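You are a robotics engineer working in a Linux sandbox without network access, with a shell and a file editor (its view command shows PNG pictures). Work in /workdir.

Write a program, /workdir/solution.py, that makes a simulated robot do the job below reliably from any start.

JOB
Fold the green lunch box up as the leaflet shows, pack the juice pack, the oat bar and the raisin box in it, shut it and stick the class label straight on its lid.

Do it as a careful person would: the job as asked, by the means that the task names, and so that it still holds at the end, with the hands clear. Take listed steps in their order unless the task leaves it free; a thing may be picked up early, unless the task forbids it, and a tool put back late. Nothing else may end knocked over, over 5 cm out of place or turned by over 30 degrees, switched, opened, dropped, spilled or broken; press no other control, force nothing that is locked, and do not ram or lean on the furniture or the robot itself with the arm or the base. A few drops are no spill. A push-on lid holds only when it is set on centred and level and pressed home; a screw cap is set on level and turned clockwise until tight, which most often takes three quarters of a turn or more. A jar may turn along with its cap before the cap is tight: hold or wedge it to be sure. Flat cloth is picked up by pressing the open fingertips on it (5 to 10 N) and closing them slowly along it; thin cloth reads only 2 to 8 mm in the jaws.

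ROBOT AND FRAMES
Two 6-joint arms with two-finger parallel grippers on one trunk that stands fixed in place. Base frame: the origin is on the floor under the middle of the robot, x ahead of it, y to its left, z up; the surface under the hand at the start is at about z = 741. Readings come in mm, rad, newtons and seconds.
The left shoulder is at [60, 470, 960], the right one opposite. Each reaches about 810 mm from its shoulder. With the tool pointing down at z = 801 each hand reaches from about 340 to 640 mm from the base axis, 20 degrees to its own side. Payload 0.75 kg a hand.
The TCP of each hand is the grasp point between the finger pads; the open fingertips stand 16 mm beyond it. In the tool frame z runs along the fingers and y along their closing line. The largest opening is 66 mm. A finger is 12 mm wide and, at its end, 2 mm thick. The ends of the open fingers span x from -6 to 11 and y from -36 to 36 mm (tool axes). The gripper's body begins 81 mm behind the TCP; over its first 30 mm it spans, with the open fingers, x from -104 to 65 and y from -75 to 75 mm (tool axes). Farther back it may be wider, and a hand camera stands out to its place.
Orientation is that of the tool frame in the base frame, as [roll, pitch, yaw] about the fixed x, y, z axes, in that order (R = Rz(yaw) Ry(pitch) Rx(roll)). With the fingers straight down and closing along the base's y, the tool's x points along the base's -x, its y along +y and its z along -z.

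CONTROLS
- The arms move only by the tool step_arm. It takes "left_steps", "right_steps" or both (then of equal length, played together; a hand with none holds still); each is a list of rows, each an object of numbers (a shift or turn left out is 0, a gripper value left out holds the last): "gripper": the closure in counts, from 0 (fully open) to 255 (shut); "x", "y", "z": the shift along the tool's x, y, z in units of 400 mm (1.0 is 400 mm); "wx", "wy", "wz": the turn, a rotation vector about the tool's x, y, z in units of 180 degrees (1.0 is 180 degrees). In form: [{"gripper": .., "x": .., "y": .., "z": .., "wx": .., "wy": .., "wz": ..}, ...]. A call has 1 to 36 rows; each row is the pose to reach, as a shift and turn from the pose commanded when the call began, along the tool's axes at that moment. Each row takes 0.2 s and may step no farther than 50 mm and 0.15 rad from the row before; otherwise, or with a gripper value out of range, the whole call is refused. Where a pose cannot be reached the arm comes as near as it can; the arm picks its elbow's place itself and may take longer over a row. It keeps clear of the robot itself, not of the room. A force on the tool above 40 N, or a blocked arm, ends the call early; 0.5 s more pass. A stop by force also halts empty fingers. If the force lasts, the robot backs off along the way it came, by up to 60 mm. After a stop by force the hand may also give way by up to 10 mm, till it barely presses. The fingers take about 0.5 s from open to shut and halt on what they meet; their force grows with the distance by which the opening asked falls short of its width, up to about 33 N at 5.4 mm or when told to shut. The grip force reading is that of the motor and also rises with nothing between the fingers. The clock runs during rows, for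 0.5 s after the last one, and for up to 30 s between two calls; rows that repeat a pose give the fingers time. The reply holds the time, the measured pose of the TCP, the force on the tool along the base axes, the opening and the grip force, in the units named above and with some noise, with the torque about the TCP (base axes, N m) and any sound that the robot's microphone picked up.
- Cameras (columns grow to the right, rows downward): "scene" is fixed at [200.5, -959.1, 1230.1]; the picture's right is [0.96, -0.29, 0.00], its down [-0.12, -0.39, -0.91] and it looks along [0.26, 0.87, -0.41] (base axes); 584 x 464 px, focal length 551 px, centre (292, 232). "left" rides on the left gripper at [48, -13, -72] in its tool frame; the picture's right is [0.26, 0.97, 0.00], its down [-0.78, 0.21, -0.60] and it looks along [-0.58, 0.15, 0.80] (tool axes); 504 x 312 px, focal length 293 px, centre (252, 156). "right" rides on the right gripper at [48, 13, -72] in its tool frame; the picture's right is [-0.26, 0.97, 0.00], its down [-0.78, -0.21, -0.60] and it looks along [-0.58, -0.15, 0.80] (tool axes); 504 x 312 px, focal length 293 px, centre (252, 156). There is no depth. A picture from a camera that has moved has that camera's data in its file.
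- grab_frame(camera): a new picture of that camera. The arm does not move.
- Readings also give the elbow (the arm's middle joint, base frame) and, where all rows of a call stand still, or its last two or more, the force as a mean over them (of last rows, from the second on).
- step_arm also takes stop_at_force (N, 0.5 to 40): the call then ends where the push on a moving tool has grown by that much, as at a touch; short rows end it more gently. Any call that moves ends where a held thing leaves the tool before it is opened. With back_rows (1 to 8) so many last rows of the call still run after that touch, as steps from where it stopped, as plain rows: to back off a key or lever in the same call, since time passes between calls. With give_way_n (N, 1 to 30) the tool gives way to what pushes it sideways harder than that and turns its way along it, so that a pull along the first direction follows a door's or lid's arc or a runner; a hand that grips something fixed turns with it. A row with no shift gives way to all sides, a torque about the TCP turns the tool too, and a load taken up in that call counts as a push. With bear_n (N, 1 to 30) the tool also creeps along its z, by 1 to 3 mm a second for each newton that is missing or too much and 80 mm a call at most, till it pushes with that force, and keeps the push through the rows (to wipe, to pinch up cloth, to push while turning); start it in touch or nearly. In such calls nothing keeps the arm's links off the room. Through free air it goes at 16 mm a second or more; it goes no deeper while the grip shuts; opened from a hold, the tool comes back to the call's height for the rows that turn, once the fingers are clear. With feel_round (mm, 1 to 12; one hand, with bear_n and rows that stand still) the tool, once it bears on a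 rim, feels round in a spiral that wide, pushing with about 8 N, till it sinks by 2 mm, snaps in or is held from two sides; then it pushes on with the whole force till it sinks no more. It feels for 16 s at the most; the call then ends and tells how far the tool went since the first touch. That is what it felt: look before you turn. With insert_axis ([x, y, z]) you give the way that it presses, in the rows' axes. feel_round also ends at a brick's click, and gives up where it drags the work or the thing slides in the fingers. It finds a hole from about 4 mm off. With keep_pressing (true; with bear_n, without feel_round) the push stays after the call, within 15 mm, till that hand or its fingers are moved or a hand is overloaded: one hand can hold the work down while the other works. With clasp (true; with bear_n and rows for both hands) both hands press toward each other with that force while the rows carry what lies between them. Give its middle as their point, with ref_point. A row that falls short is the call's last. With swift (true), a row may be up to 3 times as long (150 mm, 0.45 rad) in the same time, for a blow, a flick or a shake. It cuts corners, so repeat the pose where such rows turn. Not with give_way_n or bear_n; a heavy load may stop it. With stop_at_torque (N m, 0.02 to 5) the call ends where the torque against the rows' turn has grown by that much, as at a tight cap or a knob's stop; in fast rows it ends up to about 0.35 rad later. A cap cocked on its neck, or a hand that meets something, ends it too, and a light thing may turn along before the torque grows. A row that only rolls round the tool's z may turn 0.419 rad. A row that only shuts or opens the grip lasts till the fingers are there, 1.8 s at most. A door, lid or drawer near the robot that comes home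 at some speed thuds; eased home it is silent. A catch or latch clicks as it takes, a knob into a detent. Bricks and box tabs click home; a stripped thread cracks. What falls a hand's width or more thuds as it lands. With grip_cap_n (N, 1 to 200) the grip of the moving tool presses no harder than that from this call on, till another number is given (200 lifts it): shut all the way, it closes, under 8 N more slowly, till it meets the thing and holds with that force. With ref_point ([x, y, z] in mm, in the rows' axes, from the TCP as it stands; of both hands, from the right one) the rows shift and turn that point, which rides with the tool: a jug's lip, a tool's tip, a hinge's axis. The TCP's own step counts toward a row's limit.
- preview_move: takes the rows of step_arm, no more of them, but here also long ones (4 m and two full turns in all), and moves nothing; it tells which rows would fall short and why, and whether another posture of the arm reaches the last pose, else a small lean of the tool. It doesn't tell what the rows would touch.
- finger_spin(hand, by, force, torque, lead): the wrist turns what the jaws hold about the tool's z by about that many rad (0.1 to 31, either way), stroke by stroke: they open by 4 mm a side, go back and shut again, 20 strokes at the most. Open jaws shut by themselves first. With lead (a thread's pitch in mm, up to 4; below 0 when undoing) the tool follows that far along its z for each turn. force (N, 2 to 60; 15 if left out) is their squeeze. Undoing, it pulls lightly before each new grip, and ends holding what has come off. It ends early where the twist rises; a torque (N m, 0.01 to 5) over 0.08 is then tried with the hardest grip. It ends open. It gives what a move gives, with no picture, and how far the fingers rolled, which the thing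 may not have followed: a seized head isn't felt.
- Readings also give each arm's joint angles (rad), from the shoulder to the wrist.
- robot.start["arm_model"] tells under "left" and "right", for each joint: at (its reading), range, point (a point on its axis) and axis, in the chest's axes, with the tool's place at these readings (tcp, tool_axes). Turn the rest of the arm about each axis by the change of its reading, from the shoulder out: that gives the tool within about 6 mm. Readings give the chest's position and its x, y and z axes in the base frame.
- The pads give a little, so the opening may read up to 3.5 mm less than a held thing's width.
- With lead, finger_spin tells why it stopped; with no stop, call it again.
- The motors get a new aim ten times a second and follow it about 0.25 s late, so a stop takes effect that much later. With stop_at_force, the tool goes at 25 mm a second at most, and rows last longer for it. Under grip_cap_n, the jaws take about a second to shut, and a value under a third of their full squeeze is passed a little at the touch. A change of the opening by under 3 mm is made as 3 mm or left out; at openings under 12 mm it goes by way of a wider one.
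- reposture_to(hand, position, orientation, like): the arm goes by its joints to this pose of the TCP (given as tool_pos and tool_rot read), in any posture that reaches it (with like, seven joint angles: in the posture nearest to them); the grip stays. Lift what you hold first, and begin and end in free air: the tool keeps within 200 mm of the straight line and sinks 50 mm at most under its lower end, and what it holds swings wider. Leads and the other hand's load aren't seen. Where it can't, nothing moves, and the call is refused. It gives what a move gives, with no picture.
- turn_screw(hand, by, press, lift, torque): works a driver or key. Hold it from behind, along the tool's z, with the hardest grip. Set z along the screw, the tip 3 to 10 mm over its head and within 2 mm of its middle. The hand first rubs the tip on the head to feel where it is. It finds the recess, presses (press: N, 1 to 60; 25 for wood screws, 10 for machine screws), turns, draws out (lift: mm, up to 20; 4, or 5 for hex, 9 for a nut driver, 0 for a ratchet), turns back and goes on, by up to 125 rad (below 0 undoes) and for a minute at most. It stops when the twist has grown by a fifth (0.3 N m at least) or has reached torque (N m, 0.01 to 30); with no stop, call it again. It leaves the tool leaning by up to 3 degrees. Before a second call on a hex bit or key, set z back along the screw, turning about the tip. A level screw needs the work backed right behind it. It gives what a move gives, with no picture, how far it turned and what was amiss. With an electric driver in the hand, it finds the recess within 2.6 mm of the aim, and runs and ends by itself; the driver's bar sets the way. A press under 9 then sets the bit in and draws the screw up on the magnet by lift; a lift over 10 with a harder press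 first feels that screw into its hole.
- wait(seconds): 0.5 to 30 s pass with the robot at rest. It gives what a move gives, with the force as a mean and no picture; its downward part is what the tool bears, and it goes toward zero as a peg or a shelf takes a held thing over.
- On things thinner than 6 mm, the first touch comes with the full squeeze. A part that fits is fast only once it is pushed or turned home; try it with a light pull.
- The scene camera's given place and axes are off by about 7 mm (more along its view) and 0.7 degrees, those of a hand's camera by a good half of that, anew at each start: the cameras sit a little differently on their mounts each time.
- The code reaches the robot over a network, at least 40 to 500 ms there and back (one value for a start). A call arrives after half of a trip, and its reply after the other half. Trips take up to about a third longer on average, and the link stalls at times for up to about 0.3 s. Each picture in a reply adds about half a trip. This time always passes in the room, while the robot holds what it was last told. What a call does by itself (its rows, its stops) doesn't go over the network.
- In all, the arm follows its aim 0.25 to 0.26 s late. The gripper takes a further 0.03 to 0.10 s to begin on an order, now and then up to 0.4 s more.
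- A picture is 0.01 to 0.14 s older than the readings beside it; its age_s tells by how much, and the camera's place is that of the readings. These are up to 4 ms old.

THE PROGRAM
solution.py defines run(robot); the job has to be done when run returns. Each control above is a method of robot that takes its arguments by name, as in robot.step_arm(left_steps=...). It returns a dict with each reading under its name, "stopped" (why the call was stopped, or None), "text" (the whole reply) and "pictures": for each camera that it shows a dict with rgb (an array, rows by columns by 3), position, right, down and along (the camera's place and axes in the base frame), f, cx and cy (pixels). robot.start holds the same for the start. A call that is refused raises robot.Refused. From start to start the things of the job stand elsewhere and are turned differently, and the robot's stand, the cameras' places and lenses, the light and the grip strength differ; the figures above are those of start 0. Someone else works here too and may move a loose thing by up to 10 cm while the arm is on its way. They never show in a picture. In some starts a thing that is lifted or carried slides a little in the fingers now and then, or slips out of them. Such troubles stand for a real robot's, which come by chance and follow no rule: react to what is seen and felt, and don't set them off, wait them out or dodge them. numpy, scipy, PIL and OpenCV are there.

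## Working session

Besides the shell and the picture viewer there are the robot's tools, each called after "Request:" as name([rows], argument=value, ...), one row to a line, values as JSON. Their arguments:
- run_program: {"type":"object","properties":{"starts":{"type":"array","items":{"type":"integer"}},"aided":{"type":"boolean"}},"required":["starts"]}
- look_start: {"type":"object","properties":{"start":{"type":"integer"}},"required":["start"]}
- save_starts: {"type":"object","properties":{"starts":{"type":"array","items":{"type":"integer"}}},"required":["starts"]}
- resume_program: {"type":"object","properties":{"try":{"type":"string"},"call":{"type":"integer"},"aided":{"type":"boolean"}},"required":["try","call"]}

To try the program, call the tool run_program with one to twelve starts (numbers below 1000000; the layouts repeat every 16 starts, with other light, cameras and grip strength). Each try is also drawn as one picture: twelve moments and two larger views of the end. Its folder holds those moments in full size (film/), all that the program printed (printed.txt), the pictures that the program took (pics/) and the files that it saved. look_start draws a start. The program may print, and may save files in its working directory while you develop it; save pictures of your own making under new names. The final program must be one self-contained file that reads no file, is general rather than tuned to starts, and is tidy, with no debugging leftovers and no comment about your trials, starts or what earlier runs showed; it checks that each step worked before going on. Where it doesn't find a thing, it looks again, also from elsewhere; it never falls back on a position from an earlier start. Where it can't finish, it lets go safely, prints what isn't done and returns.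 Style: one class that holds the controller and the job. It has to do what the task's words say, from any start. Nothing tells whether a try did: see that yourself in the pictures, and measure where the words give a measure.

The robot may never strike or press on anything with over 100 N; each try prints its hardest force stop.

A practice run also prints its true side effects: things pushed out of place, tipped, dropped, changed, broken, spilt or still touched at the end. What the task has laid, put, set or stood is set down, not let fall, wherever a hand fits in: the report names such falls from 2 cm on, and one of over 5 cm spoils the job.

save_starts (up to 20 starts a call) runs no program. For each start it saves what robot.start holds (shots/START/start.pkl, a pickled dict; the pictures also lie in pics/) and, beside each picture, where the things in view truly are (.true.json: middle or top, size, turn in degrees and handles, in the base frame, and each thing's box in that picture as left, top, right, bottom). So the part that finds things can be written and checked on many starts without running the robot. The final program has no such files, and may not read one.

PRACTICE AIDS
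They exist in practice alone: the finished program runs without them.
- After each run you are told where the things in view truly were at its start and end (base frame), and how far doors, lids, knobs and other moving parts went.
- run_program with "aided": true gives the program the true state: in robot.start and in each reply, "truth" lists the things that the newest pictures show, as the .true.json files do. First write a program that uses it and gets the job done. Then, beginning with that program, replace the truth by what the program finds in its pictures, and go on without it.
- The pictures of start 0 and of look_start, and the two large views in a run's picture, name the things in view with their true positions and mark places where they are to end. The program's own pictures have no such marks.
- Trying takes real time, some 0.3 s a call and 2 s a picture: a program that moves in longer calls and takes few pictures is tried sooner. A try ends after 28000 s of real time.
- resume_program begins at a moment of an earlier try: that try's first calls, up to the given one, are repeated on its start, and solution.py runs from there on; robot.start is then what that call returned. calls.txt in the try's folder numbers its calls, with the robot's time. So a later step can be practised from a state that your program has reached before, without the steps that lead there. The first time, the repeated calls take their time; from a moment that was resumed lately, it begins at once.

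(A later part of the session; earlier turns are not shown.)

Request:
resume_program(try="047_start12", call=205, aided=true)

```text
start 12: the program ran to its end; ended at 479 s after 34 calls; force stops 0; side effects: lunch box left side is still touched; lunch box left inner is still touched; picture: runs/048_start12/film.png
truly, at the start (base frame, mm): green lunch box middle [413.0, 209.0, 737.0], turned -55.0 degrees; juice pack middle [436.0, -248.0, 750.0], turned -49.0 degrees; green lunch box inside top [416.0, 212.0, 738.0], turned -55.0 degrees; oat bar middle [576.0, -106.0, 744.0], turned 146.0 degrees; raisin box middle [448.0, -85.0, 744.0], turned 93.0 degrees; class label middle [435.0, 546.0, 811.0], turned -91.0 degrees; green lunch box left back ear middle [410.0, 353.0, 737.0], turned to 0.0 degrees (shut 90.0, open 0.0); green lunch box back wall middle [480.0, 257.0, 737.0], turned to -0.0 degrees (shut 90.0, open 0.0); green lunch box left outer wall middle [339.0, 313.0, 737.0], turned to -0.0 degrees (shut 90.0, open 0.0); green lunch box left wall top middle [320.0, 340.0, 737.0], turned to 0.0 degrees (shut 90.0, open 0.0); green lunch box left lid wing middle [484.0, 393.0, 737.0], turned to 0.0 degrees (shut 90.0, open 0.0); green lunch box lid middle [547.0, 305.0, 737.0], turned to -0.0 degrees (shut 90.0, open 0.0); green lunch box right front ear middle [415.0, 65.0, 737.0], turned to -0.0 degrees (shut 90.0, open 0.0); green lunch box left inner wall middle [302.0, 365.0, 737.0], turned to 0.0 degrees (shut 90.0, open 0.0); green lunch box left front ear middle [277.0, 259.0, 737.0], turned to -0.0 degrees (shut 90.0, open 0.0); green lunch box front wall middle [345.0, 161.0, 737.0], turned to 0.0 degrees (shut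 90.0, open 0.0)
truly, at the end (base frame, mm): green lunch box middle [340.0, 218.0, 745.0], turned -86.0 degrees; juice pack middle [436.0, -248.0, 750.0], turned -49.0 degrees; green lunch box inside top [344.0, 218.0, 747.0], turned -86.0 degrees; oat bar middle [576.0, -106.0, 744.0], turned 146.0 degrees; raisin box middle [448.0, -85.0, 744.0], turned 93.0 degrees; green lunch box left inner wall middle [336.0, 293.0, 790.0], turned to 88.6 degrees (shut 90.0, open 0.0); green lunch box left outer wall middle [334.0, 317.0, 778.0], turned to 86.3 degrees (shut 90.0, open 0.0); green lunch box left wall top middle [334.0, 315.0, 809.0], turned to 49.9 degrees (shut 90.0, open 0.0); green lunch box left front ear middle [299.0, 309.0, 780.0], turned to 88.7 degrees (shut 90.0, open 0.0); green lunch box left back ear middle [413.0, 341.0, 753.0], turned to 14.9 degrees (shut 90.0, open 0.0); green lunch box front wall middle [282.0, 213.0, 775.0], turned to 81.2 degrees (shut 90.0, open 0.0); green lunch box back wall middle [423.0, 224.0, 743.0], turned to 0.0 degrees (shut 90.0, open 0.0); green lunch box left lid wing middle [497.0, 337.0, 746.0], turned to 1.2 degrees (shut 90.0, open 0.0); green lunch box lid middle [504.0, 229.0, 742.0], turned to 0.0 degrees (shut 90.0, open 0.0); green lunch box right front ear middle [290.0, 94.0, 770.0], turned to -1.2 degrees (shut 90.0, open 0.0); green lunch box right outer wall middle [349.0, 91.0, 741.0], turned to 0.2 degrees (shut 90.0, open 0.0)
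truly, parts that move: green lunch box left back ear turns from 90 (shut) to 0 (open) degrees: 0 at the start, 0 to 15.1 on the way, 14.9 at the end; green lunch box back wall turns from 90 (shut) to 0 (open) degrees: -0 at the start, -0 to -0 on the way, 0 at the end; green lunch box left outer wall turns from 90 (shut) to 0 (open) degrees: -0 at the start, -0 to 90.5 on the way, 86.3 at the end; green lunch box left wall top turns from 90 (shut) to 0 (open) degrees: 0 at the start, 0 to 64.6 on the way, 49.9 at the end; green lunch box left lid wing turns from 90 (shut) to 0 (open) degrees: 0 at the start, 0 to 1.3 on the way, 1.2 at the end; green lunch box lid turns from 90 (shut) to 0 (open) degrees: -0 at the start, -0 to -0 on the way, 0 at the end; green lunch box right front ear turns from 90 (shut) to 0 (open) degrees: -0 at the start, -1.2 to -0 on the way, -1.2 at the end; green lunch box left inner wall turns from 90 (shut) to 0 (open) degrees: 0 at the start, 0 to 124.7 on the way, 88.6 at the end
```

```bash
cd /workdir && dev/o.sh
```

```text
# 048_start12
over 209 w14.0 box [ -2. -12.] 2 0 fr=81.1 ba=-0.0 lfe=89.5 lbe=15.0 lo=89.8 lt=62.1 li=111.7 [ 3.  5. -4.]
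pitched 212 w14.0 box [ -4. -22.] 2 3 fr=81.1 ba=-0.0 lfe=89.5 lbe=15.0 lo=89.7 lt=61.8 li=111.4 [-3. -7.  2.]
z22 215 w14.0 box [ -4. -21.] 2 2 fr=81.1 ba=-0.0 lfe=89.5 lbe=15.0 lo=89.7 lt=61.8 li=111.4 [-3. -6.  3.]
[-93.  -31.6  31.8]
z16 218 w14.0 box [ -3. -19.] 2 0 fr=81.1 ba=-0.0 lfe=89.5 lbe=15.0 lo=89.7 lt=62.0 li=111.4 [-0. -1.  3.]
[-93.2 -29.9  23.9]
z10 221 w14.0 box [ -7. -20.] 1 0 fr=81.1 ba=-0.0 lfe=89.5 lbe=15.0 lo=89.8 lt=63.0 li=111.8 [-3. -6.  4.]
[-96.5 -30.7  13.7]
z8 224 w14.0 box [ -7. -21.] 1 0 fr=81.1 ba=-0.0 lfe=89.5 lbe=15.0 lo=89.8 lt=63.0 li=111.9 [-1. -3.  5.]
[-96.3 -30.    7.4]
== MARK pressing 224 t 419.4 cpu 1
wait 227 w14.0 box [ -7. -21.] 1 0 fr=81.2 ba=-0.0 lfe=89.5 lbe=15.0 lo=89.8 lt=63.0 li=111.9 [-3. -4.  5.]
wait 230 w14.0 box [ -7. -21.] 1 0 fr=81.2 ba=-0.0 lfe=89.5 lbe=15.0 lo=89.8 lt=63.0 li=111.9 [-3. -5.  5.]
wait 233 w14.0 box [ -7. -21.] 1 0 fr=81.2 ba=-0.0 lfe=89.5 lbe=15.0 lo=89.8 lt=63.0 li=111.9 [-2. -5.  4.]
shut 236 w8.5 box [ -5. -21.] 0 0 fr=81.3 ba=-0.0 lfe=89.7 lbe=15.0 lo=90.2 lt=64.6 li=115.3 [ 5.  8. -7.]
== MARK shut 236 t 475.7 cpu 2
open 239 w45.0 box [-19. -24.] -1 2 fr=81.2 ba=0.0 lfe=88.7 lbe=14.9 lo=86.3 lt=49.9 li=88.6 [ 3.  6. -6.]
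== MARK end 239 t 478.3 cpu 2
```

```bash
cd /workdir && cat /tmp/t.py - > /tmp/a.py <<'E'
def test(j):
    def at(p,l,w,f=0): return j.across('left outer',-6,-1,0,j.footing())(vec(*p),l,w,f)
    mv(j,[at((-6,15),90,18)],dwell=1); mv(j,[at((-1,15),90,0)],dwell=3); st(j,'shut')
    home=j.state.copy()
    j.state=j.placed((240,215,-90)); mv(j,[at((-3.4,21),90,0)]); st(j,'near')
    for x in (230,222,214,206,198,190):
        j.state=j.placed((x,215,-88)); mv(j,[at((-3.4,20),90,0)],stride=4,dwell=3); st(j,'x%d'%x)
        if j.robot.truth['front wall']['now']>87: break
    j.state=home; mv(j,[at((-3.4,21),90,0),at((-3.4,15),90,0)]); st(j,'home'); j.mark('square')
    mv(j,[at((-6,15),90,18)],dwell=1); st(j,'ease'); mv(j,[at((-1,15),90,0)],dwell=3); st(j,'shut')
    mv(j,[at((-1,15),100,0)],dwell=3,push=8); st(j,'lean')
    mv(j,[at((-3.4,15),90,0),at((-3.4,15),90,45)],dwell=2); st(j,'open')
E
python dev/build.py 047 closed < /tmp/a.py
```

```text
resume 047_start12 205
```

Request:
resume_program(try="047_start12", call=205, aided=true)

```text
start 12: the program ran to its end; ended at 428 s after 28 calls; force stops 0; side effects: lunch box left inner is still touched; picture: runs/049_start12/film.png
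truly, at the start (base frame, mm): green lunch box middle [413.0, 209.0, 737.0], turned -55.0 degrees; juice pack middle [436.0, -248.0, 750.0], turned -49.0 degrees; green lunch box inside top [416.0, 212.0, 738.0], turned -55.0 degrees; oat bar middle [576.0, -106.0, 744.0], turned 146.0 degrees; raisin box middle [448.0, -85.0, 744.0], turned 93.0 degrees; class label middle [435.0, 546.0, 811.0], turned -91.0 degrees; green lunch box left back ear middle [410.0, 353.0, 737.0], turned to 0.0 degrees (shut 90.0, open 0.0); green lunch box back wall middle [480.0, 257.0, 737.0], turned to -0.0 degrees (shut 90.0, open 0.0); green lunch box left outer wall middle [339.0, 313.0, 737.0], turned to -0.0 degrees (shut 90.0, open 0.0); green lunch box left wall top middle [320.0, 340.0, 737.0], turned to 0.0 degrees (shut 90.0, open 0.0); green lunch box left lid wing middle [484.0, 393.0, 737.0], turned to 0.0 degrees (shut 90.0, open 0.0); green lunch box lid middle [547.0, 305.0, 737.0], turned to -0.0 degrees (shut 90.0, open 0.0); green lunch box right front ear middle [415.0, 65.0, 737.0], turned to -0.0 degrees (shut 90.0, open 0.0); green lunch box left inner wall middle [302.0, 365.0, 737.0], turned to 0.0 degrees (shut 90.0, open 0.0); green lunch box left front ear middle [277.0, 259.0, 737.0], turned to -0.0 degrees (shut 90.0, open 0.0); green lunch box front wall middle [345.0, 161.0, 737.0], turned to 0.0 degrees (shut 90.0, open 0.0)
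truly, at the end (base frame, mm): green lunch box middle [371.0, 209.0, 737.0], turned -86.0 degrees; juice pack middle [436.0, -248.0, 750.0], turned -49.0 degrees; green lunch box inside top [375.0, 209.0, 738.0], turned -86.0 degrees; oat bar middle [576.0, -106.0, 744.0], turned 146.0 degrees; raisin box middle [448.0, -85.0, 744.0], turned 93.0 degrees; class label middle [435.0, 546.0, 811.0], turned -91.0 degrees; green lunch box left inner wall middle [365.0, 288.0, 775.0], turned to 91.9 degrees (shut 90.0, open 0.0); green lunch box left outer wall middle [364.0, 308.0, 766.0], turned to 86.9 degrees (shut 90.0, open 0.0); green lunch box left wall top middle [364.0, 307.0, 797.0], turned to 56.3 degrees (shut 90.0, open 0.0); green lunch box left back ear middle [444.0, 332.0, 743.0], turned to 15.0 degrees (shut 90.0, open 0.0); green lunch box front wall middle [315.0, 205.0, 765.0], turned to 86.6 degrees (shut 90.0, open 0.0); green lunch box back wall middle [454.0, 214.0, 737.0], turned to -0.0 degrees (shut 90.0, open 0.0); green lunch box left lid wing middle [528.0, 328.0, 737.0], turned to 1.2 degrees (shut 90.0, open 0.0); green lunch box lid middle [535.0, 220.0, 737.0], turned to 0.0 degrees (shut 90.0, open 0.0); green lunch box right front ear middle [323.0, 86.0, 764.0], turned to -1.2 degrees (shut 90.0, open 0.0); green lunch box right outer wall middle [380.0, 81.0, 737.0], turned to 0.2 degrees (shut 90.0, open 0.0)
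truly, parts that move: green lunch box left back ear turns from 90 (shut) to 0 (open) degrees: 0 at the start, 0 to 15 on the way, 15 at the end; green lunch box back wall turns from 90 (shut) to 0 (open) degrees: -0 at the start, -0.1 to 0.1 on the way, -0 at the end; green lunch box left outer wall turns from 90 (shut) to 0 (open) degrees: -0 at the start, -0 to 90.5 on the way, 86.9 at the end; green lunch box left wall top turns from 90 (shut) to 0 (open) degrees: 0 at the start, 0 to 77.3 on the way, 56.3 at the end; green lunch box left lid wing turns from 90 (shut) to 0 (open) degrees: 0 at the start, 0 to 1.3 on the way, 1.2 at the end; green lunch box lid turns from 90 (shut) to 0 (open) degrees: -0 at the start, -0 to 0.1 on the way, 0 at the end; green lunch box right front ear turns from 90 (shut) to 0 (open) degrees: -0 at the start, -1.2 to -0 on the way, -1.2 at the end; green lunch box left inner wall turns from 90 (shut) to 0 (open) degrees: 0 at the start, 0 to 120.3 on the way, 91.9 at the end
```

```bash
cd /workdir && dev/o.sh
```

```text
# 049_start12
shut 209 w8.0 box [-3.  5.] 0 0 fr=81.1 ba=0.0 lfe=89.8 lbe=15.0 lo=90.3 lt=62.9 li=116.8 [ 4.  5. -5.]
near 212 w8.0 box [0. 6.] 0 0 fr=81.2 ba=0.0 lfe=89.8 lbe=15.0 lo=90.3 lt=62.9 li=116.9 [ 4.  4. -6.]
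x230 215 w8.0 box [-1. 10.] 0 1 fr=82.4 ba=0.0 lfe=89.7 lbe=15.0 lo=90.3 lt=63.4 li=116.4 [ 2.  8. -5.]
x222 218 w8.0 box [-1. 12.] 1 1 fr=89.7 ba=-0.1 lfe=89.7 lbe=15.0 lo=90.3 lt=63.6 li=116.2 [ 3. 10. -7.]
home 221 w8.0 box [-2.  5.] 0 0 fr=89.7 ba=0.1 lfe=89.7 lbe=15.0 lo=90.3 lt=63.0 li=116.8 [-4. -5.  5.]
== MARK square 221 t 416.9 cpu 1
ease 224 w18.2 box [-2.  5.] 0 0 fr=89.4 ba=-0.0 lfe=89.7 lbe=15.0 lo=89.2 lt=61.0 li=106.6 [-4. -4.  1.]
shut 227 w8.0 box [-3.  6.] 0 0 fr=89.3 ba=0.0 lfe=89.7 lbe=15.0 lo=90.2 lt=65.2 li=114.7 [ 4.  6. -4.]
lean 230 w10.0 box [-1.  7.] 1 0 fr=89.3 ba=-0.0 lfe=89.7 lbe=15.0 lo=90.5 lt=77.3 li=103.1 [-2. -2.  8.]
open 233 w45.0 box [-8.  6.] -1 0 fr=86.6 ba=-0.0 lfe=89.7 lbe=15.0 lo=86.9 lt=56.3 li=91.9 [ 5.  4. -4.]
== MARK end 233 t 426.7 cpu 2
```

```bash
cd /workdir && ls && ls dev dev/src && wc -l dev/src/* && cat /tmp/t.py && cat dev/last_test.py | tail -40
```

```text
dev
pics
runs
shots
solution.py
start0
dev:
build.py
core.py
ed.py
fit0.py
fit1.py
fit2.py
fr.py
fr2.py
fr3.py
fr4.py
fr5.py
harness.py
hull.py
last_test.py
lay.py
lib0.py
lib1.py
lib2.py
mock.py
mont.py
o.sh
ov.py
show.sh
src

dev/src:
00_head.py
10_arm.py
20_world.py
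30_sight.py
40_plan.py
50_survey.py
60_fold.py
  198 dev/src/00_head.py
  153 dev/src/10_arm.py
  110 dev/src/20_world.py
  245 dev/src/30_sight.py
  177 dev/src/40_plan.py
   24 dev/src/50_survey.py
  237 dev/src/60_fold.py
 1144 total
def st(j,tag,side='left',cam=True):
    j.snap('scene')
    if cam: j.snap(j.hand)
    T=j.robot.truth; b=T['green lunch box']
    print(tag,j.robot.n,'w%.1f'%j.width(),'box',apply(inv(j.footing()),vec(*b['centre']))[:2].round(),round(wrap(b['yaw']-j.state[YAW])),b['tilt'],*['%s=%.1f'%(abbr(n),T[TN[n]]['now']) for n in TN if n in('front','back') or side in n and 'wing' not in n],(np.array(j.reply[j.hand+'_contact_force'])@j.footing()[:3,:3]).round())
def crease(j,side,V):
    mk=partial(j.crease_legs,side); mo=j.carried_by(side+' outer')
    if MOCK: j.why(mk,V,mo)
    L=j.begin(mk,V,mo)
    j.move(L['enter'],stride=12); st(j,'enter',side); j.move(L['grip'],stride=8,dwell=2); st(j,'grip',side)
    k=int(np.argmax([apply(inv(j.footing()),p[:3,3])[0]*-SIDES[side] for p,_ in L['lead']]))
    for a,b in ((0,k-4),(k-4,k-2),(k-2,k+1),(k+1,99)): j.move(L['lead'][a:b]); st(j,'lead',side)
    j.move(L['leave']); j.state=j.bent({side+' outer':j.spring_back(j.variant['peak'])}); j.review([([side+' outer'],10,80)],slide=12); j.angles()
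def roll(j,side,V):
    mk=partial(j.side_legs,side); mo=j.carried_by(side+' outer')
    if MOCK: j.why(mk,V,mo)
    L=j.begin(mk,V,mo); j.mark('ready')
    j.move(L['enter'],stride=12); j.move(L['grip'],stride=8,dwell=2); st(j,'grip',side)
    k=sum(w==0 for _,w in L['lead'])
    for tag,way,o in [('curl',L['lead'][:k],{}),('slack',L['lead'][k:k+5],dict(swing=4)),('slack',L['lead'][k+5:],{}),('swap',L['swap'],dict(stride=10))]+[('push',[w],dict(stride=6)) for w in L['push']]+[('squeeze',L['squeeze'],dict(stride=8,dwell=3)),('leave',L['leave'],{})]:
        mv(j,way,**o); st(j,tag,side)
        if tag=="squeeze": j.mark("squeezed")
def setfront(j,a):
    V=choices(handle=[('front',(x,-112.7),-90+l,a) for l in (0,25,-25) for x in (35,-35)],flip=(1,-1))
    j.lead(j.begin(partial(j.slide_legs,[]),V,j.panels)); j.state=j.bent({'front':a}); j.review([(['front'],50,95)]); j.angles()
def mv(j,way,**o):
    for _ in range(6):
        try: return j.move(way,**o)
        except Slipped: pass
def top(j,side,V):
    mk=partial(j.top_legs,side); mo=j.carried_by(side+' outer')
    if MOCK: j.why(mk,V,mo)
    L=j.begin(mk,V,mo)
    j.move(L['enter'],stride=12); st(j,'enter',side); j.move(L['grip'],stride=8,dwell=2); st(j,'grip',side)
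    k=int(np.argmax([apply(inv(j.footing()),p[:3,3])[0]*-SIDES[side] for p,_ in L['lead']]))
    for a,b in ((0,k+1),(k+1,99)): j.move(L['lead'][a:b]); st(j,'lead',side)
    j.move(L['leave']); j.state=j.bent({side+' top':j.spring_back(j.variant['peak'])}); j.review([([side+' outer'],10,80),([side+' top'],10,80)],slide=12); j.angles()
    j.move(L['enter'],stride=12); st(j,'enter',side); j.move(L['grip'],stride=8,dwell=2); st(j,'grip',side)
    k=int(np.argmax([apply(inv(j.footing()),p[:3,3])[0]*-SIDES[side] for p,_ in L['lead']]))
    for a,b in ((0,k-4),(k-4,k-2),(k-2,k+1),(k+1,99)): j.move(L['lead'][a:b]); st(j,'lead',side)
    j.move(L['leave']); j.state=j.bent({side+' outer':j.spring_back(j.variant['peak'])}); j.review([([side+' outer'],10,80)],slide=12); j.angles()
def roll(j,side,V):
    mk=partial(j.side_legs,side); mo=j.carried_by(side+' outer')
    if MOCK: j.why(mk,V,mo)
    L=j.begin(mk,V,mo); j.mark('ready')
    j.move(L['enter'],stride=12); j.move(L['grip'],stride=8,dwell=2); st(j,'grip',side)
    k=sum(w==0 for _,w in L['lead'])
    for tag,way,o in [('curl',L['lead'][:k],{}),('slack',L['lead'][k:k+5],dict(swing=4)),('slack',L['lead'][k+5:],{}),('swap',L['swap'],dict(stride=10))]+[('push',[w],dict(stride=6)) for w in L['push']]+[('squeeze',L['squeeze'],dict(stride=8,dwell=3)),('leave',L['leave'],{})]:
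        mv(j,way,**o); st(j,tag,side)
        if tag=="squeeze": j.mark("squeezed")
def setfront(j,a):
    V=choices(handle=[('front',(x,-112.7),-90+l,a) for l in (0,25,-25) for x in (35,-35)],flip=(1,-1))
    j.lead(j.begin(partial(j.slide_legs,[]),V,j.panels)); j.state=j.bent({'front':a}); j.review([(['front'],50,95)]); j.angles()
def mv(j,way,**o):
    for _ in range(6):
        try: return j.move(way,**o)
        except Slipped: pass
def top(j,side,V):
    mk=partial(j.top_legs,side); mo=j.carried_by(side+' outer')
    if MOCK: j.why(mk,V,mo)
    L=j.begin(mk,V,mo)
    j.move(L['enter'],stride=12); st(j,'enter',side); j.move(L['grip'],stride=8,dwell=2); st(j,'grip',side)
    k=int(np.argmax([apply(inv(j.footing()),p[:3,3])[0]*-SIDES[side] for p,_ in L['lead']]))
    for a,b in ((0,k+1),(k+1,99)): j.move(L['lead'][a:b]); st(j,'lead',side)
    j.move(L['leave']); j.state=j.bent({side+' top':j.spring_back(j.variant['peak'])}); j.review([([side+' outer'],10,80),([side+' top'],10,80)],slide=12); j.angles()
def test(j):
    def at(p,l,w,f=0): return j.across('left outer',-6,-1,0,j.footing())(vec(*p),l,w,f)
    mv(j,[at((-6,15),90,18)],dwell=1); mv(j,[at((-1,15),90,0)],dwell=3); st(j,'shut')
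    home=j.state.copy()
    j.state=j.placed((240,215,-90)); mv(j,[at((-3.4,21),90,0)]); st(j,'near')
    for x in (230,222,214,206,198,190):
        j.state=j.placed((x,215,-88)); mv(j,[at((-3.4,20),90,0)],stride=4,dwell=3); st(j,'x%d'%x)
        if j.robot.truth['front wall']['now']>87: break
    j.state=home; mv(j,[at((-3.4,21),90,0),at((-3.4,15),90,0)]); st(j,'home'); j.mark('square')
    mv(j,[at((-6,15),90,18)],dwell=1); st(j,'ease'); mv(j,[at((-1,15),90,0)],dwell=3); st(j,'shut')
    mv(j,[at((-1,15),100,0)],dwell=3,push=8); st(j,'lean')
    mv(j,[at((-3.4,15),90,0),at((-3.4,15),90,45)],dwell=2); st(j,'open')
```

```bash
cd /workdir && cat dev/src/00_head.py dev/src/10_arm.py dev/src/20_world.py
```

```text
"""Folds the lunch box, packs it, shuts it and labels it.

Lengths are in mm, joint angles in rad, all other angles in degrees; poses are 4x4 matrices.
The box frame lies under the middle of the floor: x along the long side, y toward the lid, z up.
"""
import contextlib
import itertools
from functools import partial
from types import SimpleNamespace

import cv2
import numpy as np
from numpy.linalg import inv, norm
from scipy.optimize import least_squares
from scipy.spatial import ConvexHull, cKDTree
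from scipy.spatial.transform import Rotation

X, Y, Z = np.eye(3)
ORIGIN = np.zeros(3)


def vec(*values):
    return np.array(values, float)


def unit(v):
    return v / np.maximum(norm(v, axis=-1, keepdims=True), 1e-12)


def sin(degrees):
    return np.sin(np.radians(degrees))


def cos(degrees):
    return np.cos(np.radians(degrees))


def polar(radius, degrees):
    return radius * vec(cos(degrees), sin(degrees))


def wrap(angle, period=360):
    return (angle + period / 2) % period - period / 2


def bearing(v):
    return np.degrees(np.arctan2(v[1], v[0]))


def shift(v):
    pose = np.eye(4)
    pose[:3, 3] = v
    return pose


def turn(axis, degrees=1.0, about=ORIGIN):
    pose = np.eye(4)
    pose[:3, :3] = cv2.Rodrigues(np.radians(degrees) * axis)[0]
    pose[:3, 3] = about - pose[:3, :3] @ about
    return pose


def frame(origin, z, y):
    """The pose with this origin and z axis whose y axis is as near to y as can be."""
    z = unit(z)
    y = unit(y - z * (y @ z))
    pose = shift(origin)
    pose[:3, :3] = np.c_[np.cross(y, z), y, z]
    return pose


def apply(pose, points):
    return points @ pose[:3, :3].T + pose[:3, 3]


def turn_between(a, b):
    """Rotation vector (degrees, in the axes of a) that takes pose a to pose b."""
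    return np.degrees(cv2.Rodrigues(a[:3, :3].T @ b[:3, :3])[0].ravel())


def blend(a, b, share):
    pose = a @ turn(turn_between(a, b), share)
    pose[:3, 3] += share * (b[:3, 3] - a[:3, 3])
    return pose


def corners(xs, ys, zs):
    return np.array(list(itertools.product(xs, ys, zs)), float)


def spread(low, high, spacing):
    return np.linspace(low, high, int(np.ceil(abs(high - low) / spacing)) + 1)


def through(*keys, spacing=6.0):
    """Rows of numbers that run through the key rows in even steps."""
    keys = np.array(keys, float)
    return np.vstack([keys[:1]] + [np.linspace(a, b, int(np.abs(b - a).max() / spacing) + 2)[1:] for a, b in zip(keys, keys[1:])])


def solid(points, spacing=12.0):
    """A convex body: its corners, its bounding planes and a cloud of points on its surface."""
    hull = ConvexHull(points)
    cloud = []
    for a, b, c in points[hull.simplices]:
        n = int(np.ceil(max(norm(b - a), norm(c - a), norm(c - b)) / spacing))
        i, j = np.triu_indices(n + 1)
        cloud.append(a + np.outer(i, b - a) / n + np.outer(n - j, c - a) / n)
    cloud = np.vstack([points] + cloud)
    kept = np.unique(np.round(cloud / (0.7 * spacing)), axis=0, return_index=True)[1]
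    return SimpleNamespace(corners=points, planes=np.unique(hull.equations.round(3), axis=0), cloud=cloud[kept])


def choices(**options):
    """All combinations of the options, those of the earliest values first."""
    picks = sorted(itertools.product(*(range(len(v)) for v in options.values())), key=sum)
    return [{name: values[i] for (name, values), i in zip(options.items(), pick)} for pick in picks]


# The arms.
HANDS = ('left', 'right')
SHOULDER = {'left': vec(60.1, 470, 960.1), 'right': vec(60.1, -470, 960.1)}
JOINT_SIGN = {'left': vec(-1, 1, 1, -1, 1, -1), 'right': np.ones(6)}
UPPER_ARM, ELBOW_OFFSET, FOREARM, HAND = 305.8, 0.1962, 300.0, 199.8
JOINT_LOW = vec(-2.2, -1.7, 0.42, -2.98, -1.77, -2.98)
JOINT_HIGH = vec(2.2, 1.2, 3.0, 2.98, 2.15, 2.98)
SOFTNESS = vec(0, 2.89, 2.03, 15, 10, 40) / 1e6
JOINT_AXES = (2, 1, 1, 2, 1, 2)
PARKED = vec(0, -0.9, 2.45, 0, 1.0, 0)
OPEN = 66.0
TIP = vec(2.5, 0, 16)
MOUNT = {hand: turn(Z, skew) @ frame(vec(50, 0, -73), vec(-0.597, 0, 0.802), -X) for hand, skew in zip(HANDS, (-15, 15))}

# The blank, lying flat: panel -> (parent, direction away from the crease, crease's distance, outline for x >= 0).
CARD = 3.0
MIDDLE_PANELS = {
    'floor': (None, Y, 0, [(97, -54), (97, 54)]),
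    'front': ('floor', -Y, 54, [(0, -101), (5.5, -102.5), (9.5, -106.5), (11, -112.7), (96.5, -112.7), (96.5, -54)]),
    'back': ('floor', Y, 54, [(96.5, 54), (96.5, 113.3)]),
    'lid': ('back', Y, 112, [(88.5, 112), (88.5, 218.5)]),
    'flap': ('lid', Y, 216.5, [(82.8, 216.5), (82.6, 254.1), (77, 264.9), (65.8, 271.3)]),
}
SIDE_PANELS = {
    'front ear': ('front', X, 95, [(95, -110.6), (120.7, -109.1), (145.7, -95), (145.8, -61.5), (141, -56.7), (95, -58.1)]),
    'back ear': ('back', X, 95, [(95, 58.1), (141, 56.7), (145.8, 61.5), (145.7, 95), (120.7, 109.1), (95, 110.6)]),
    'outer': ('floor', X, 98.2, [(98.2, -56), (158, -55.3), (158, 55.3), (98.2, 56)]),
    'top': ('outer', X, 156.2, [(156.2, -51.5), (163, -51.3), (163, 51.3), (156.2, 51.5)]),
    'inner': ('top', X, 163, [(163, -51.3), (221, -48.2), (221, 48.2), (163, 51.3)]),
    'wing': ('lid', X, 87, [(87, 115.1), (102.1, 120.5), (112.3, 128), (122.8, 139), (136.9, 160.6), (136.9, 194.8), (87, 212.7)]),
}
SIDES = {'left': -1, 'right': 1}
INNER, OUTER = 1, -1

# The food: size, and the hue (0 to 180) of the wrapper.
FOOD = {'juice pack': (vec(45, 78, 30), 10), 'oat bar': (vec(32, 84, 17), 107), 'raisin box': (vec(42, 60, 18), 138)}

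# The estimate: the box's place on the table, its creases, then a block of errors for each camera.
BOX_X, BOX_Y, TABLE, YAW, TIPPED = range(5)
PLACE = [BOX_X, BOX_Y, YAW]
CREASES = slice(5, 21)
BLOCK = {'left': 21, 'right': 34, 'scene': 47}
STATES = 60


class Setback(Exception):
    """A step did not go as it should."""


class Slipped(Setback):
    """What the fingers held has left them."""


class LunchBoxJob:
    """The controller of both arms, what is known of the scene, and the steps of the job."""

    def __init__(self, robot):
        self.robot = robot
        self.reply = robot.start
        self.random = np.random.default_rng(0)
        self.aim = {hand: self.read_joints(hand) for hand in HANDS}
        self.command = {hand: self.read_pose(hand) for hand in HANDS}
        self.friction = {hand: np.zeros(6) for hand in HANDS}
        self.opening = {hand: OPEN for hand in HANDS}
        self.hand = 'left'
        self.workers = list(HANDS)
        self.load = []
        self.push = 0.0
        self.adrift = set()
        self.build_robot()
        self.build_blank()
        self.things = {}
        self.casts = {camera: [] for camera in BLOCK}
        self.state = np.zeros(STATES)
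        self.state[TABLE] = 741
        arm = [2.0] * 6 + [0.4] * 3 + [3.0] * 3 + [0.7]
        scene = [1e-3] * 6 + [0.7] * 3 + [6.0, 6.0, 12.0, 0.7]
        self.covariance = np.diag(np.r_[30, 30, 8, 8, 0.01, [0.3] * 16, arm, arm, scene] ** 2)

    # ---- Kinematics and motion ----

    @staticmethod
    def links(hand, q):
        """Poses of the waist, upper arm, forearm, rolled forearm, wrist and tool."""
        q = np.degrees(q)
        offset = np.degrees(ELBOW_OFFSET)
        waist = shift(SHOULDER[hand]) @ turn(Z, q[0])
        upper = waist @ turn(Y, q[1] + offset)
        fore = upper @ shift(UPPER_ARM * Z) @ turn(Y, q[2] - offset)
        rolled = fore @ shift(FOREARM * Z) @ turn(Z, q[3])
        wrist = rolled @ turn(Y, q[4])
        return waist, upper, fore, rolled, wrist, wrist @ shift(HAND * Z) @ turn(Z, q[5])

    def forward(self, hand, q):
        return self.links(hand, q)[-1]

    @staticmethod
    def inverse(hand, poses, bend):
        """Joint angles for each pose, with the wrist bent down (bend = 1) or up (-1)."""
        poses = np.asarray(poses)
        x, y, z = np.moveaxis(poses[..., :3, 3] - HAND * poses[..., :3, 2] - SHOULDER[hand], -1, 0)
        waist = np.arctan2(y, x)
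        elbow = np.arccos(np.clip((x * x + y * y + z * z - UPPER_ARM ** 2 - FOREARM ** 2) / (2 * UPPER_ARM * FOREARM), -1, 1))
        shoulder = np.arctan2(np.hypot(x, y), z) - np.arctan2(FOREARM * np.sin(elbow), UPPER_ARM + FOREARM * np.cos(elbow))
        x, y, z = np.moveaxis(poses[..., :3, :3], (-2, -1), (0, 1))
        x, y = x * np.cos(waist) + y * np.sin(waist), y * np.cos(waist) - x * np.sin(waist)
        x, z = x * np.cos(shoulder + elbow) - z * np.sin(shoulder + elbow), z * np.cos(shoulder + elbow) + x * np.sin(shoulder + elbow)
        return np.stack([waist, shoulder - ELBOW_OFFSET, elbow + ELBOW_OFFSET, np.arctan2(bend * y[2], bend * x[2]),
                         bend * np.arccos(np.clip(z[2], -1, 1)), np.arctan2(bend * z[1], -bend * z[0])], -1)

    @staticmethod
    def joint_room(qs):
        """How far (rad) a run of postures keeps from the joints' ends, from a straight wrist and from a jump."""
        room = np.minimum(np.minimum(qs - JOINT_LOW, JOINT_HIGH - qs), np.abs(qs[..., 4:5]) - 0.2).min((-2, -1))
        return np.minimum(room, 0.8 - np.abs(np.diff(qs, axis=-2)).max((-2, -1), initial=0))

    @staticmethod
    def lag(q, direction):
        """How far the soft joints stay behind their aim, by friction and by the arm's weight."""
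        _, upper, fore, rolled, _, tool = LunchBoxJob.links('left', np.r_[0, q[1:]])
        hand = np.cross(tool[:3, :3] @ vec(-10, 0, 85), -0.00736 * Z)
        elbow = hand[1] + 0.01128 * (rolled[0, 3] - fore[0, 3])
        shoulder = elbow + 0.0207 * (fore[0, 3] - upper[0, 3])
        sag = vec(0, 2.89 * shoulder, 2.03 * elbow, 15 * hand @ fore[:3, 2], 10 * hand @ rolled[:3, 1], 40 * hand @ tool[:3, 2])
        return (direction * vec(2.5, 3.6 + 1.5 * abs(shoulder), 5.5, 2.5, 4, 2.5) - sag) / 1000

    def offsets(self, hand):
        """The true joint angles less their readings."""
        return np.radians(self.state[BLOCK[hand]:BLOCK[hand] + 6])

    def read_pose(self, hand):
        pose = shift(self.reply[hand + '_tool_pos'])
        pose[:3, :3] = Rotation.from_euler('xyz', self.reply[hand + '_tool_rot']).as_matrix()
        return pose

    def read_joints(self, hand):
        return np.delete(np.array(self.reply[hand + '_joint angles'], float), 2) * JOINT_SIGN[hand]

    def posture(self, hand):
        return self.read_joints(hand) + self.offsets(hand)

    def tool(self):
        """Where the working hand truly is."""
        return self.forward(self.hand, self.posture(self.hand))

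    def width(self):
        return self.reply[self.hand + '_gripper_width']

    def reposture(self, hand, q):
        pose = self.forward(hand, q)
        self.reply = self.robot.reposture_to(
            hand=hand, position=pose[:3, 3].tolist(), like=np.insert(q * JOINT_SIGN[hand], 2, 0).tolist(),
            orientation=Rotation.from_matrix(pose[:3, :3]).as_euler('xyz').tolist())
        self.command[hand], self.aim[hand] = pose, self.read_joints(hand)
        self.adrift.discard(hand)

    def drive(self, hand, qs, openings, **options):
        """Runs a hand through postures (as read), one a row, aiming ahead by the joints' lag."""
        poses = []
        for q in qs:
            self.friction[hand] = np.clip(self.friction[hand] + (q - self.aim[hand]) / 0.001, -1, 1)
            self.aim[hand] = q
            poses.append(self.forward(hand, q + self.lag(q, self.friction[hand])))
        poses, openings = self.rows([(self.command[hand], self.opening[hand])] + list(zip(poses, openings)),
                                    *(1 + 2 * options.get('swift', False)) * vec(49, 8.4))
        openings = self.in_steps(self.opening[hand], openings)
        for first in range(0, len(poses), 36):
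            base, rows = self.command[hand], []
            for pose, opening in zip(poses[first:first + 36], openings[first:]):
                values = np.r_[apply(inv(base), pose[:3, 3]) / 400, turn_between(base, pose) / 180,
                               np.clip(255 * (1 - opening / OPEN), 0, 255)]
                rows.append(dict(zip(('x', 'y', 'z', 'wx', 'wy', 'wz', 'gripper'), values.tolist())))
            self.reply = self.robot.step_arm(**{hand + '_steps': rows}, **options)
            self.command[hand], self.opening[hand] = pose, opening
            if self.reply['stopped']:
                self.command[hand], self.aim[hand] = self.read_pose(hand), self.read_joints(hand)
                self.push = 0.0
                self.adrift.add(hand)
                raise (Slipped if 'left the tool' in self.reply['stopped'] else Setback)(self.reply['stopped'])

    @staticmethod
    def rows(waypoints, stride=32.0, swing=6.0):
        """Cuts the way between (pose, opening) waypoints into rows; the first waypoint is left out."""
        poses, openings = [], []
        for (a, wide_a), (b, wide_b) in zip(waypoints, waypoints[1:]):
            n = int(np.ceil(max(norm(b[:3, 3] - a[:3, 3]) / stride, norm(turn_between(a, b)) / swing,
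                                abs(wide_b - wide_a) / min(stride, 22), 0.01)))
            for share in np.arange(1, n + 1) / n:
                poses.append(blend(a, b, share))
                openings.append(wide_a + share * (wide_b - wide_a))
        return poses, openings

    def move(self, waypoints, stride=32.0, swing=6.0, dwell=0, push=0.0, **options):
        """Moves the working hand through (true pose, opening) waypoints; by the last it presses down with push (N)."""
        hand = self.hand
        q = self.aim[hand] + self.offsets(hand)
        q -= self.push * self.give(q)
        poses, openings = self.rows([(self.forward(hand, q), self.opening[hand])] + list(waypoints), stride, swing)
        qs = self.inverse(hand, poses + poses[-1:] * dwell, np.sign(q[4]))
        if self.joint_room(np.vstack([q, qs])) < -0.1:
            raise Setback('the hand cannot follow the way')
        qs += [force * self.give(q) for q, force in zip(qs, np.linspace(push and self.push, push, len(qs) + 1)[1:])]
        self.push = push
        self.drive(hand, qs - self.offsets(hand), openings + openings[-1:] * dwell, **options)

    def settle(self, waypoint, tolerance=1.0):
        """Takes out what is left of the servo error at a waypoint in free air."""
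        for _ in range(4):
            if np.abs(apply(self.tool(), TIP) - apply(waypoint[0], TIP)).max() < tolerance:
                return
            self.aim[self.hand] = self.read_joints(self.hand)
            self.move([waypoint])

    def give(self, q):
        """How far the joints yield to one newton on the fingertips from below."""
        links = self.links(self.hand, q)
        tip = apply(links[-1], TIP)
        return SOFTNESS * [np.cross(tip - link[:3, 3], -Z) @ link[:3, axis] for link, axis in zip(links, JOINT_AXES)]

    @staticmethod
    def in_steps(present, openings):
        """The gripper makes no change under 3 mm, so it is led to its last opening in larger ones."""
        result = [openings[-1]]
        for opening in openings[-2::-1]:
            change = opening - result[0]
            result.insert(0, result[0] if abs(change) < 1.7 else result[0] + np.sign(change) * max(abs(change), 3.3))
        for i, opening in enumerate(result):
            if abs(opening - present) >= 3 or opening in (0, OPEN):
                break
            result[i] = present
        return result

    # ---- The shapes of the robot, the box and the other things ----

    def build_robot(self):
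        finger = np.vstack([corners((-2.4, 7.4), (0, 2), (16,)), corners((-26, 38), (5, 27), (-42, -70))])
        self.fingers = {side: solid(finger * vec(1, side, 1)) for side in (-1, 1)}
        self.gripper = [solid(corners((-22, 28), (-75, 75), (-100, -68))),
                        solid(corners((-40, 30), (-32, 32), (-200, -95))),
                        solid(np.array([(x, y, z) for y in (-24, 24) for x, z in
                                        ((-40, -136), (-40, -118), (-63, -96), (-105, -113), (-94, -138))], float))]
        self.lens = {hand: solid(corners((33, 65), (y - 14, y + 14), (-92, -64))) for hand, y in zip(HANDS, (-13, 13))}
        self.upper_arm = solid(corners((-65, 35), (-40, 40), (140, UPPER_ARM + 25)), 25)
        self.forearm = solid(corners((-28, 28), (-36, 36), (-FOREARM, 22)), 25)
        self.plate = solid(corners((-100, 172), (-592, 592), (790, 836)), 18)
        self.pedestal = solid(corners((-75, 75), (-75, 75), (-125, 20)), 25)

    def build_blank(self):
        self.panels = {}
        for name, (parent, out, distance, half) in MIDDLE_PANELS.items():
            self.add_panel(name, parent, out, distance, half + [(-x, y) for x, y in half[::-1] if x])
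        for side, sign in SIDES.items():
            for name, (parent, out, distance, outline) in SIDE_PANELS.items():
                parent = parent if parent in MIDDLE_PANELS else f'{side} {parent}'
                self.add_panel(f'{side} {name}', parent, sign * out, distance, [(sign * x, y) for x, y in outline[::sign]])
        for name, panel in self.panels.items():
            joined = [other for key, other in self.panels.items() if key == panel.parent or other.parent == name]
            panel.cut = np.array([all(cv2.pointPolygonTest(other.outline, tuple(point[:2]), False) < 0 for other in joined)
                                  for point in panel.rim + 2.5 * panel.outward])

    def add_panel(self, name, parent, out, distance, outline):
        flat = np.c_[outline, np.zeros(len(outline))]
        rim, outward = [], []
        for a, b in zip(flat, np.roll(flat, -1, axis=0)):
            for share in spread(0, 1, 5 / norm(b - a))[1:-1]:
                rim.append(a + share * (b - a))
                outward.append(np.cross(unit(b - a), Z))
        index = CREASES.start + len(self.panels) - 1
        self.panels[name] = SimpleNamespace(
            parent=parent, index=index, chain=self.panels[parent].chain + [index] if parent else [],
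            out=out, axis=np.cross(out, Z), pivot=out * distance + CARD / 2 * Z, length=(flat @ out).max() - distance,
            outline=np.float32(outline), rim=np.array(rim), outward=np.array(outward),
            body=solid(np.vstack([flat, flat + CARD * Z]), 10))

    def angle(self, name):
        return self.state[self.panels[name].index]

    def bent(self, angles):
        """The estimate with some creases at other angles."""
        state = self.state.copy()
        for name, angle in angles.items():
            state[self.panels[name].index] = angle
        return state

    def panel_poses(self, state=None):
        """For each panel, the pose that takes it from the flat blank to where it is."""
        state = self.state if state is None else state
        poses = {}
        for name, panel in self.panels.items():
            if panel.parent:
                poses[name] = poses[panel.parent] @ turn(panel.axis, state[panel.index], panel.pivot)
            else:
                poses[name] = self.footing(state) @ turn(-X, state[TIPPED], self.panels['back'].pivot)
        return poses

    def footing(self, state=None):
        """The box frame as it is with the floor on the table."""
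        state = self.state if state is None else state
        return shift(state[:3]) @ turn(Z, state[YAW])

    def box_bodies(self, state=None, without=()):
        return [(self.panels[name].body, pose) for name, pose in self.panel_poses(state).items() if name not in without]

    def arm_bodies(self, hand, q, opening=None):
        """The lens, the gripper and the arm, and with an opening the fingers too."""
        _, upper, _, rolled, _, tool = self.links(hand, q)
        bodies = [(body, tool) for body in [self.lens[hand]] + self.gripper] + [(self.forearm, rolled), (self.upper_arm, upper)]
        if opening is not None:
            bodies += [(body, tool @ shift(side * opening / 2 * Y)) for side, body in self.fingers.items()]
        return bodies

    def room_bodies(self, without=()):
        """The robot's stand and all things but the box."""
        return [(self.plate, np.eye(4))] + [(thing.body, thing.pose) for name, thing in self.things.items() if name not in without]

    @staticmethod
    def cloud(bodies):
        return np.vstack([apply(pose, body.cloud) for body, pose in bodies])

    @staticmethod
    def gap(bodies, points, enough=30.0):
        """The least distance, up to enough, from the points to the bodies; below zero inside them."""
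        for body, pose in bodies:
            local = (points - pose[:3, 3]) @ pose[:3, :3]
            near = local[((local > body.corners.min(0) - abs(enough)) & (local < body.corners.max(0) + abs(enough))).all(1)]
            if len(near):
                enough = min(enough, (near @ body.planes[:, :3].T + body.planes[:, 3]).max(1).min())
        return enough

    @staticmethod
    def hidden(eye, points, bodies, margin=0.0):
        """Which of the points lie behind one of the bodies, grown by a margin."""
        result = np.zeros(len(points), bool)
        for body, pose in bodies:
            normals = body.planes[:, :3] @ pose[:3, :3].T
            height = (normals @ (eye - pose[:3, 3]) + body.planes[:, 3] - margin)[:, None]
            rate = normals @ (points - eye).T
            crossing = -height / np.where(rate == 0, 1e-9, rate)
            enter = np.where(rate < 0, crossing, 0).max(0, initial=0)
            result |= enter < np.where(rate >= 0, crossing, 1).min(0, initial=1)
        return result
```

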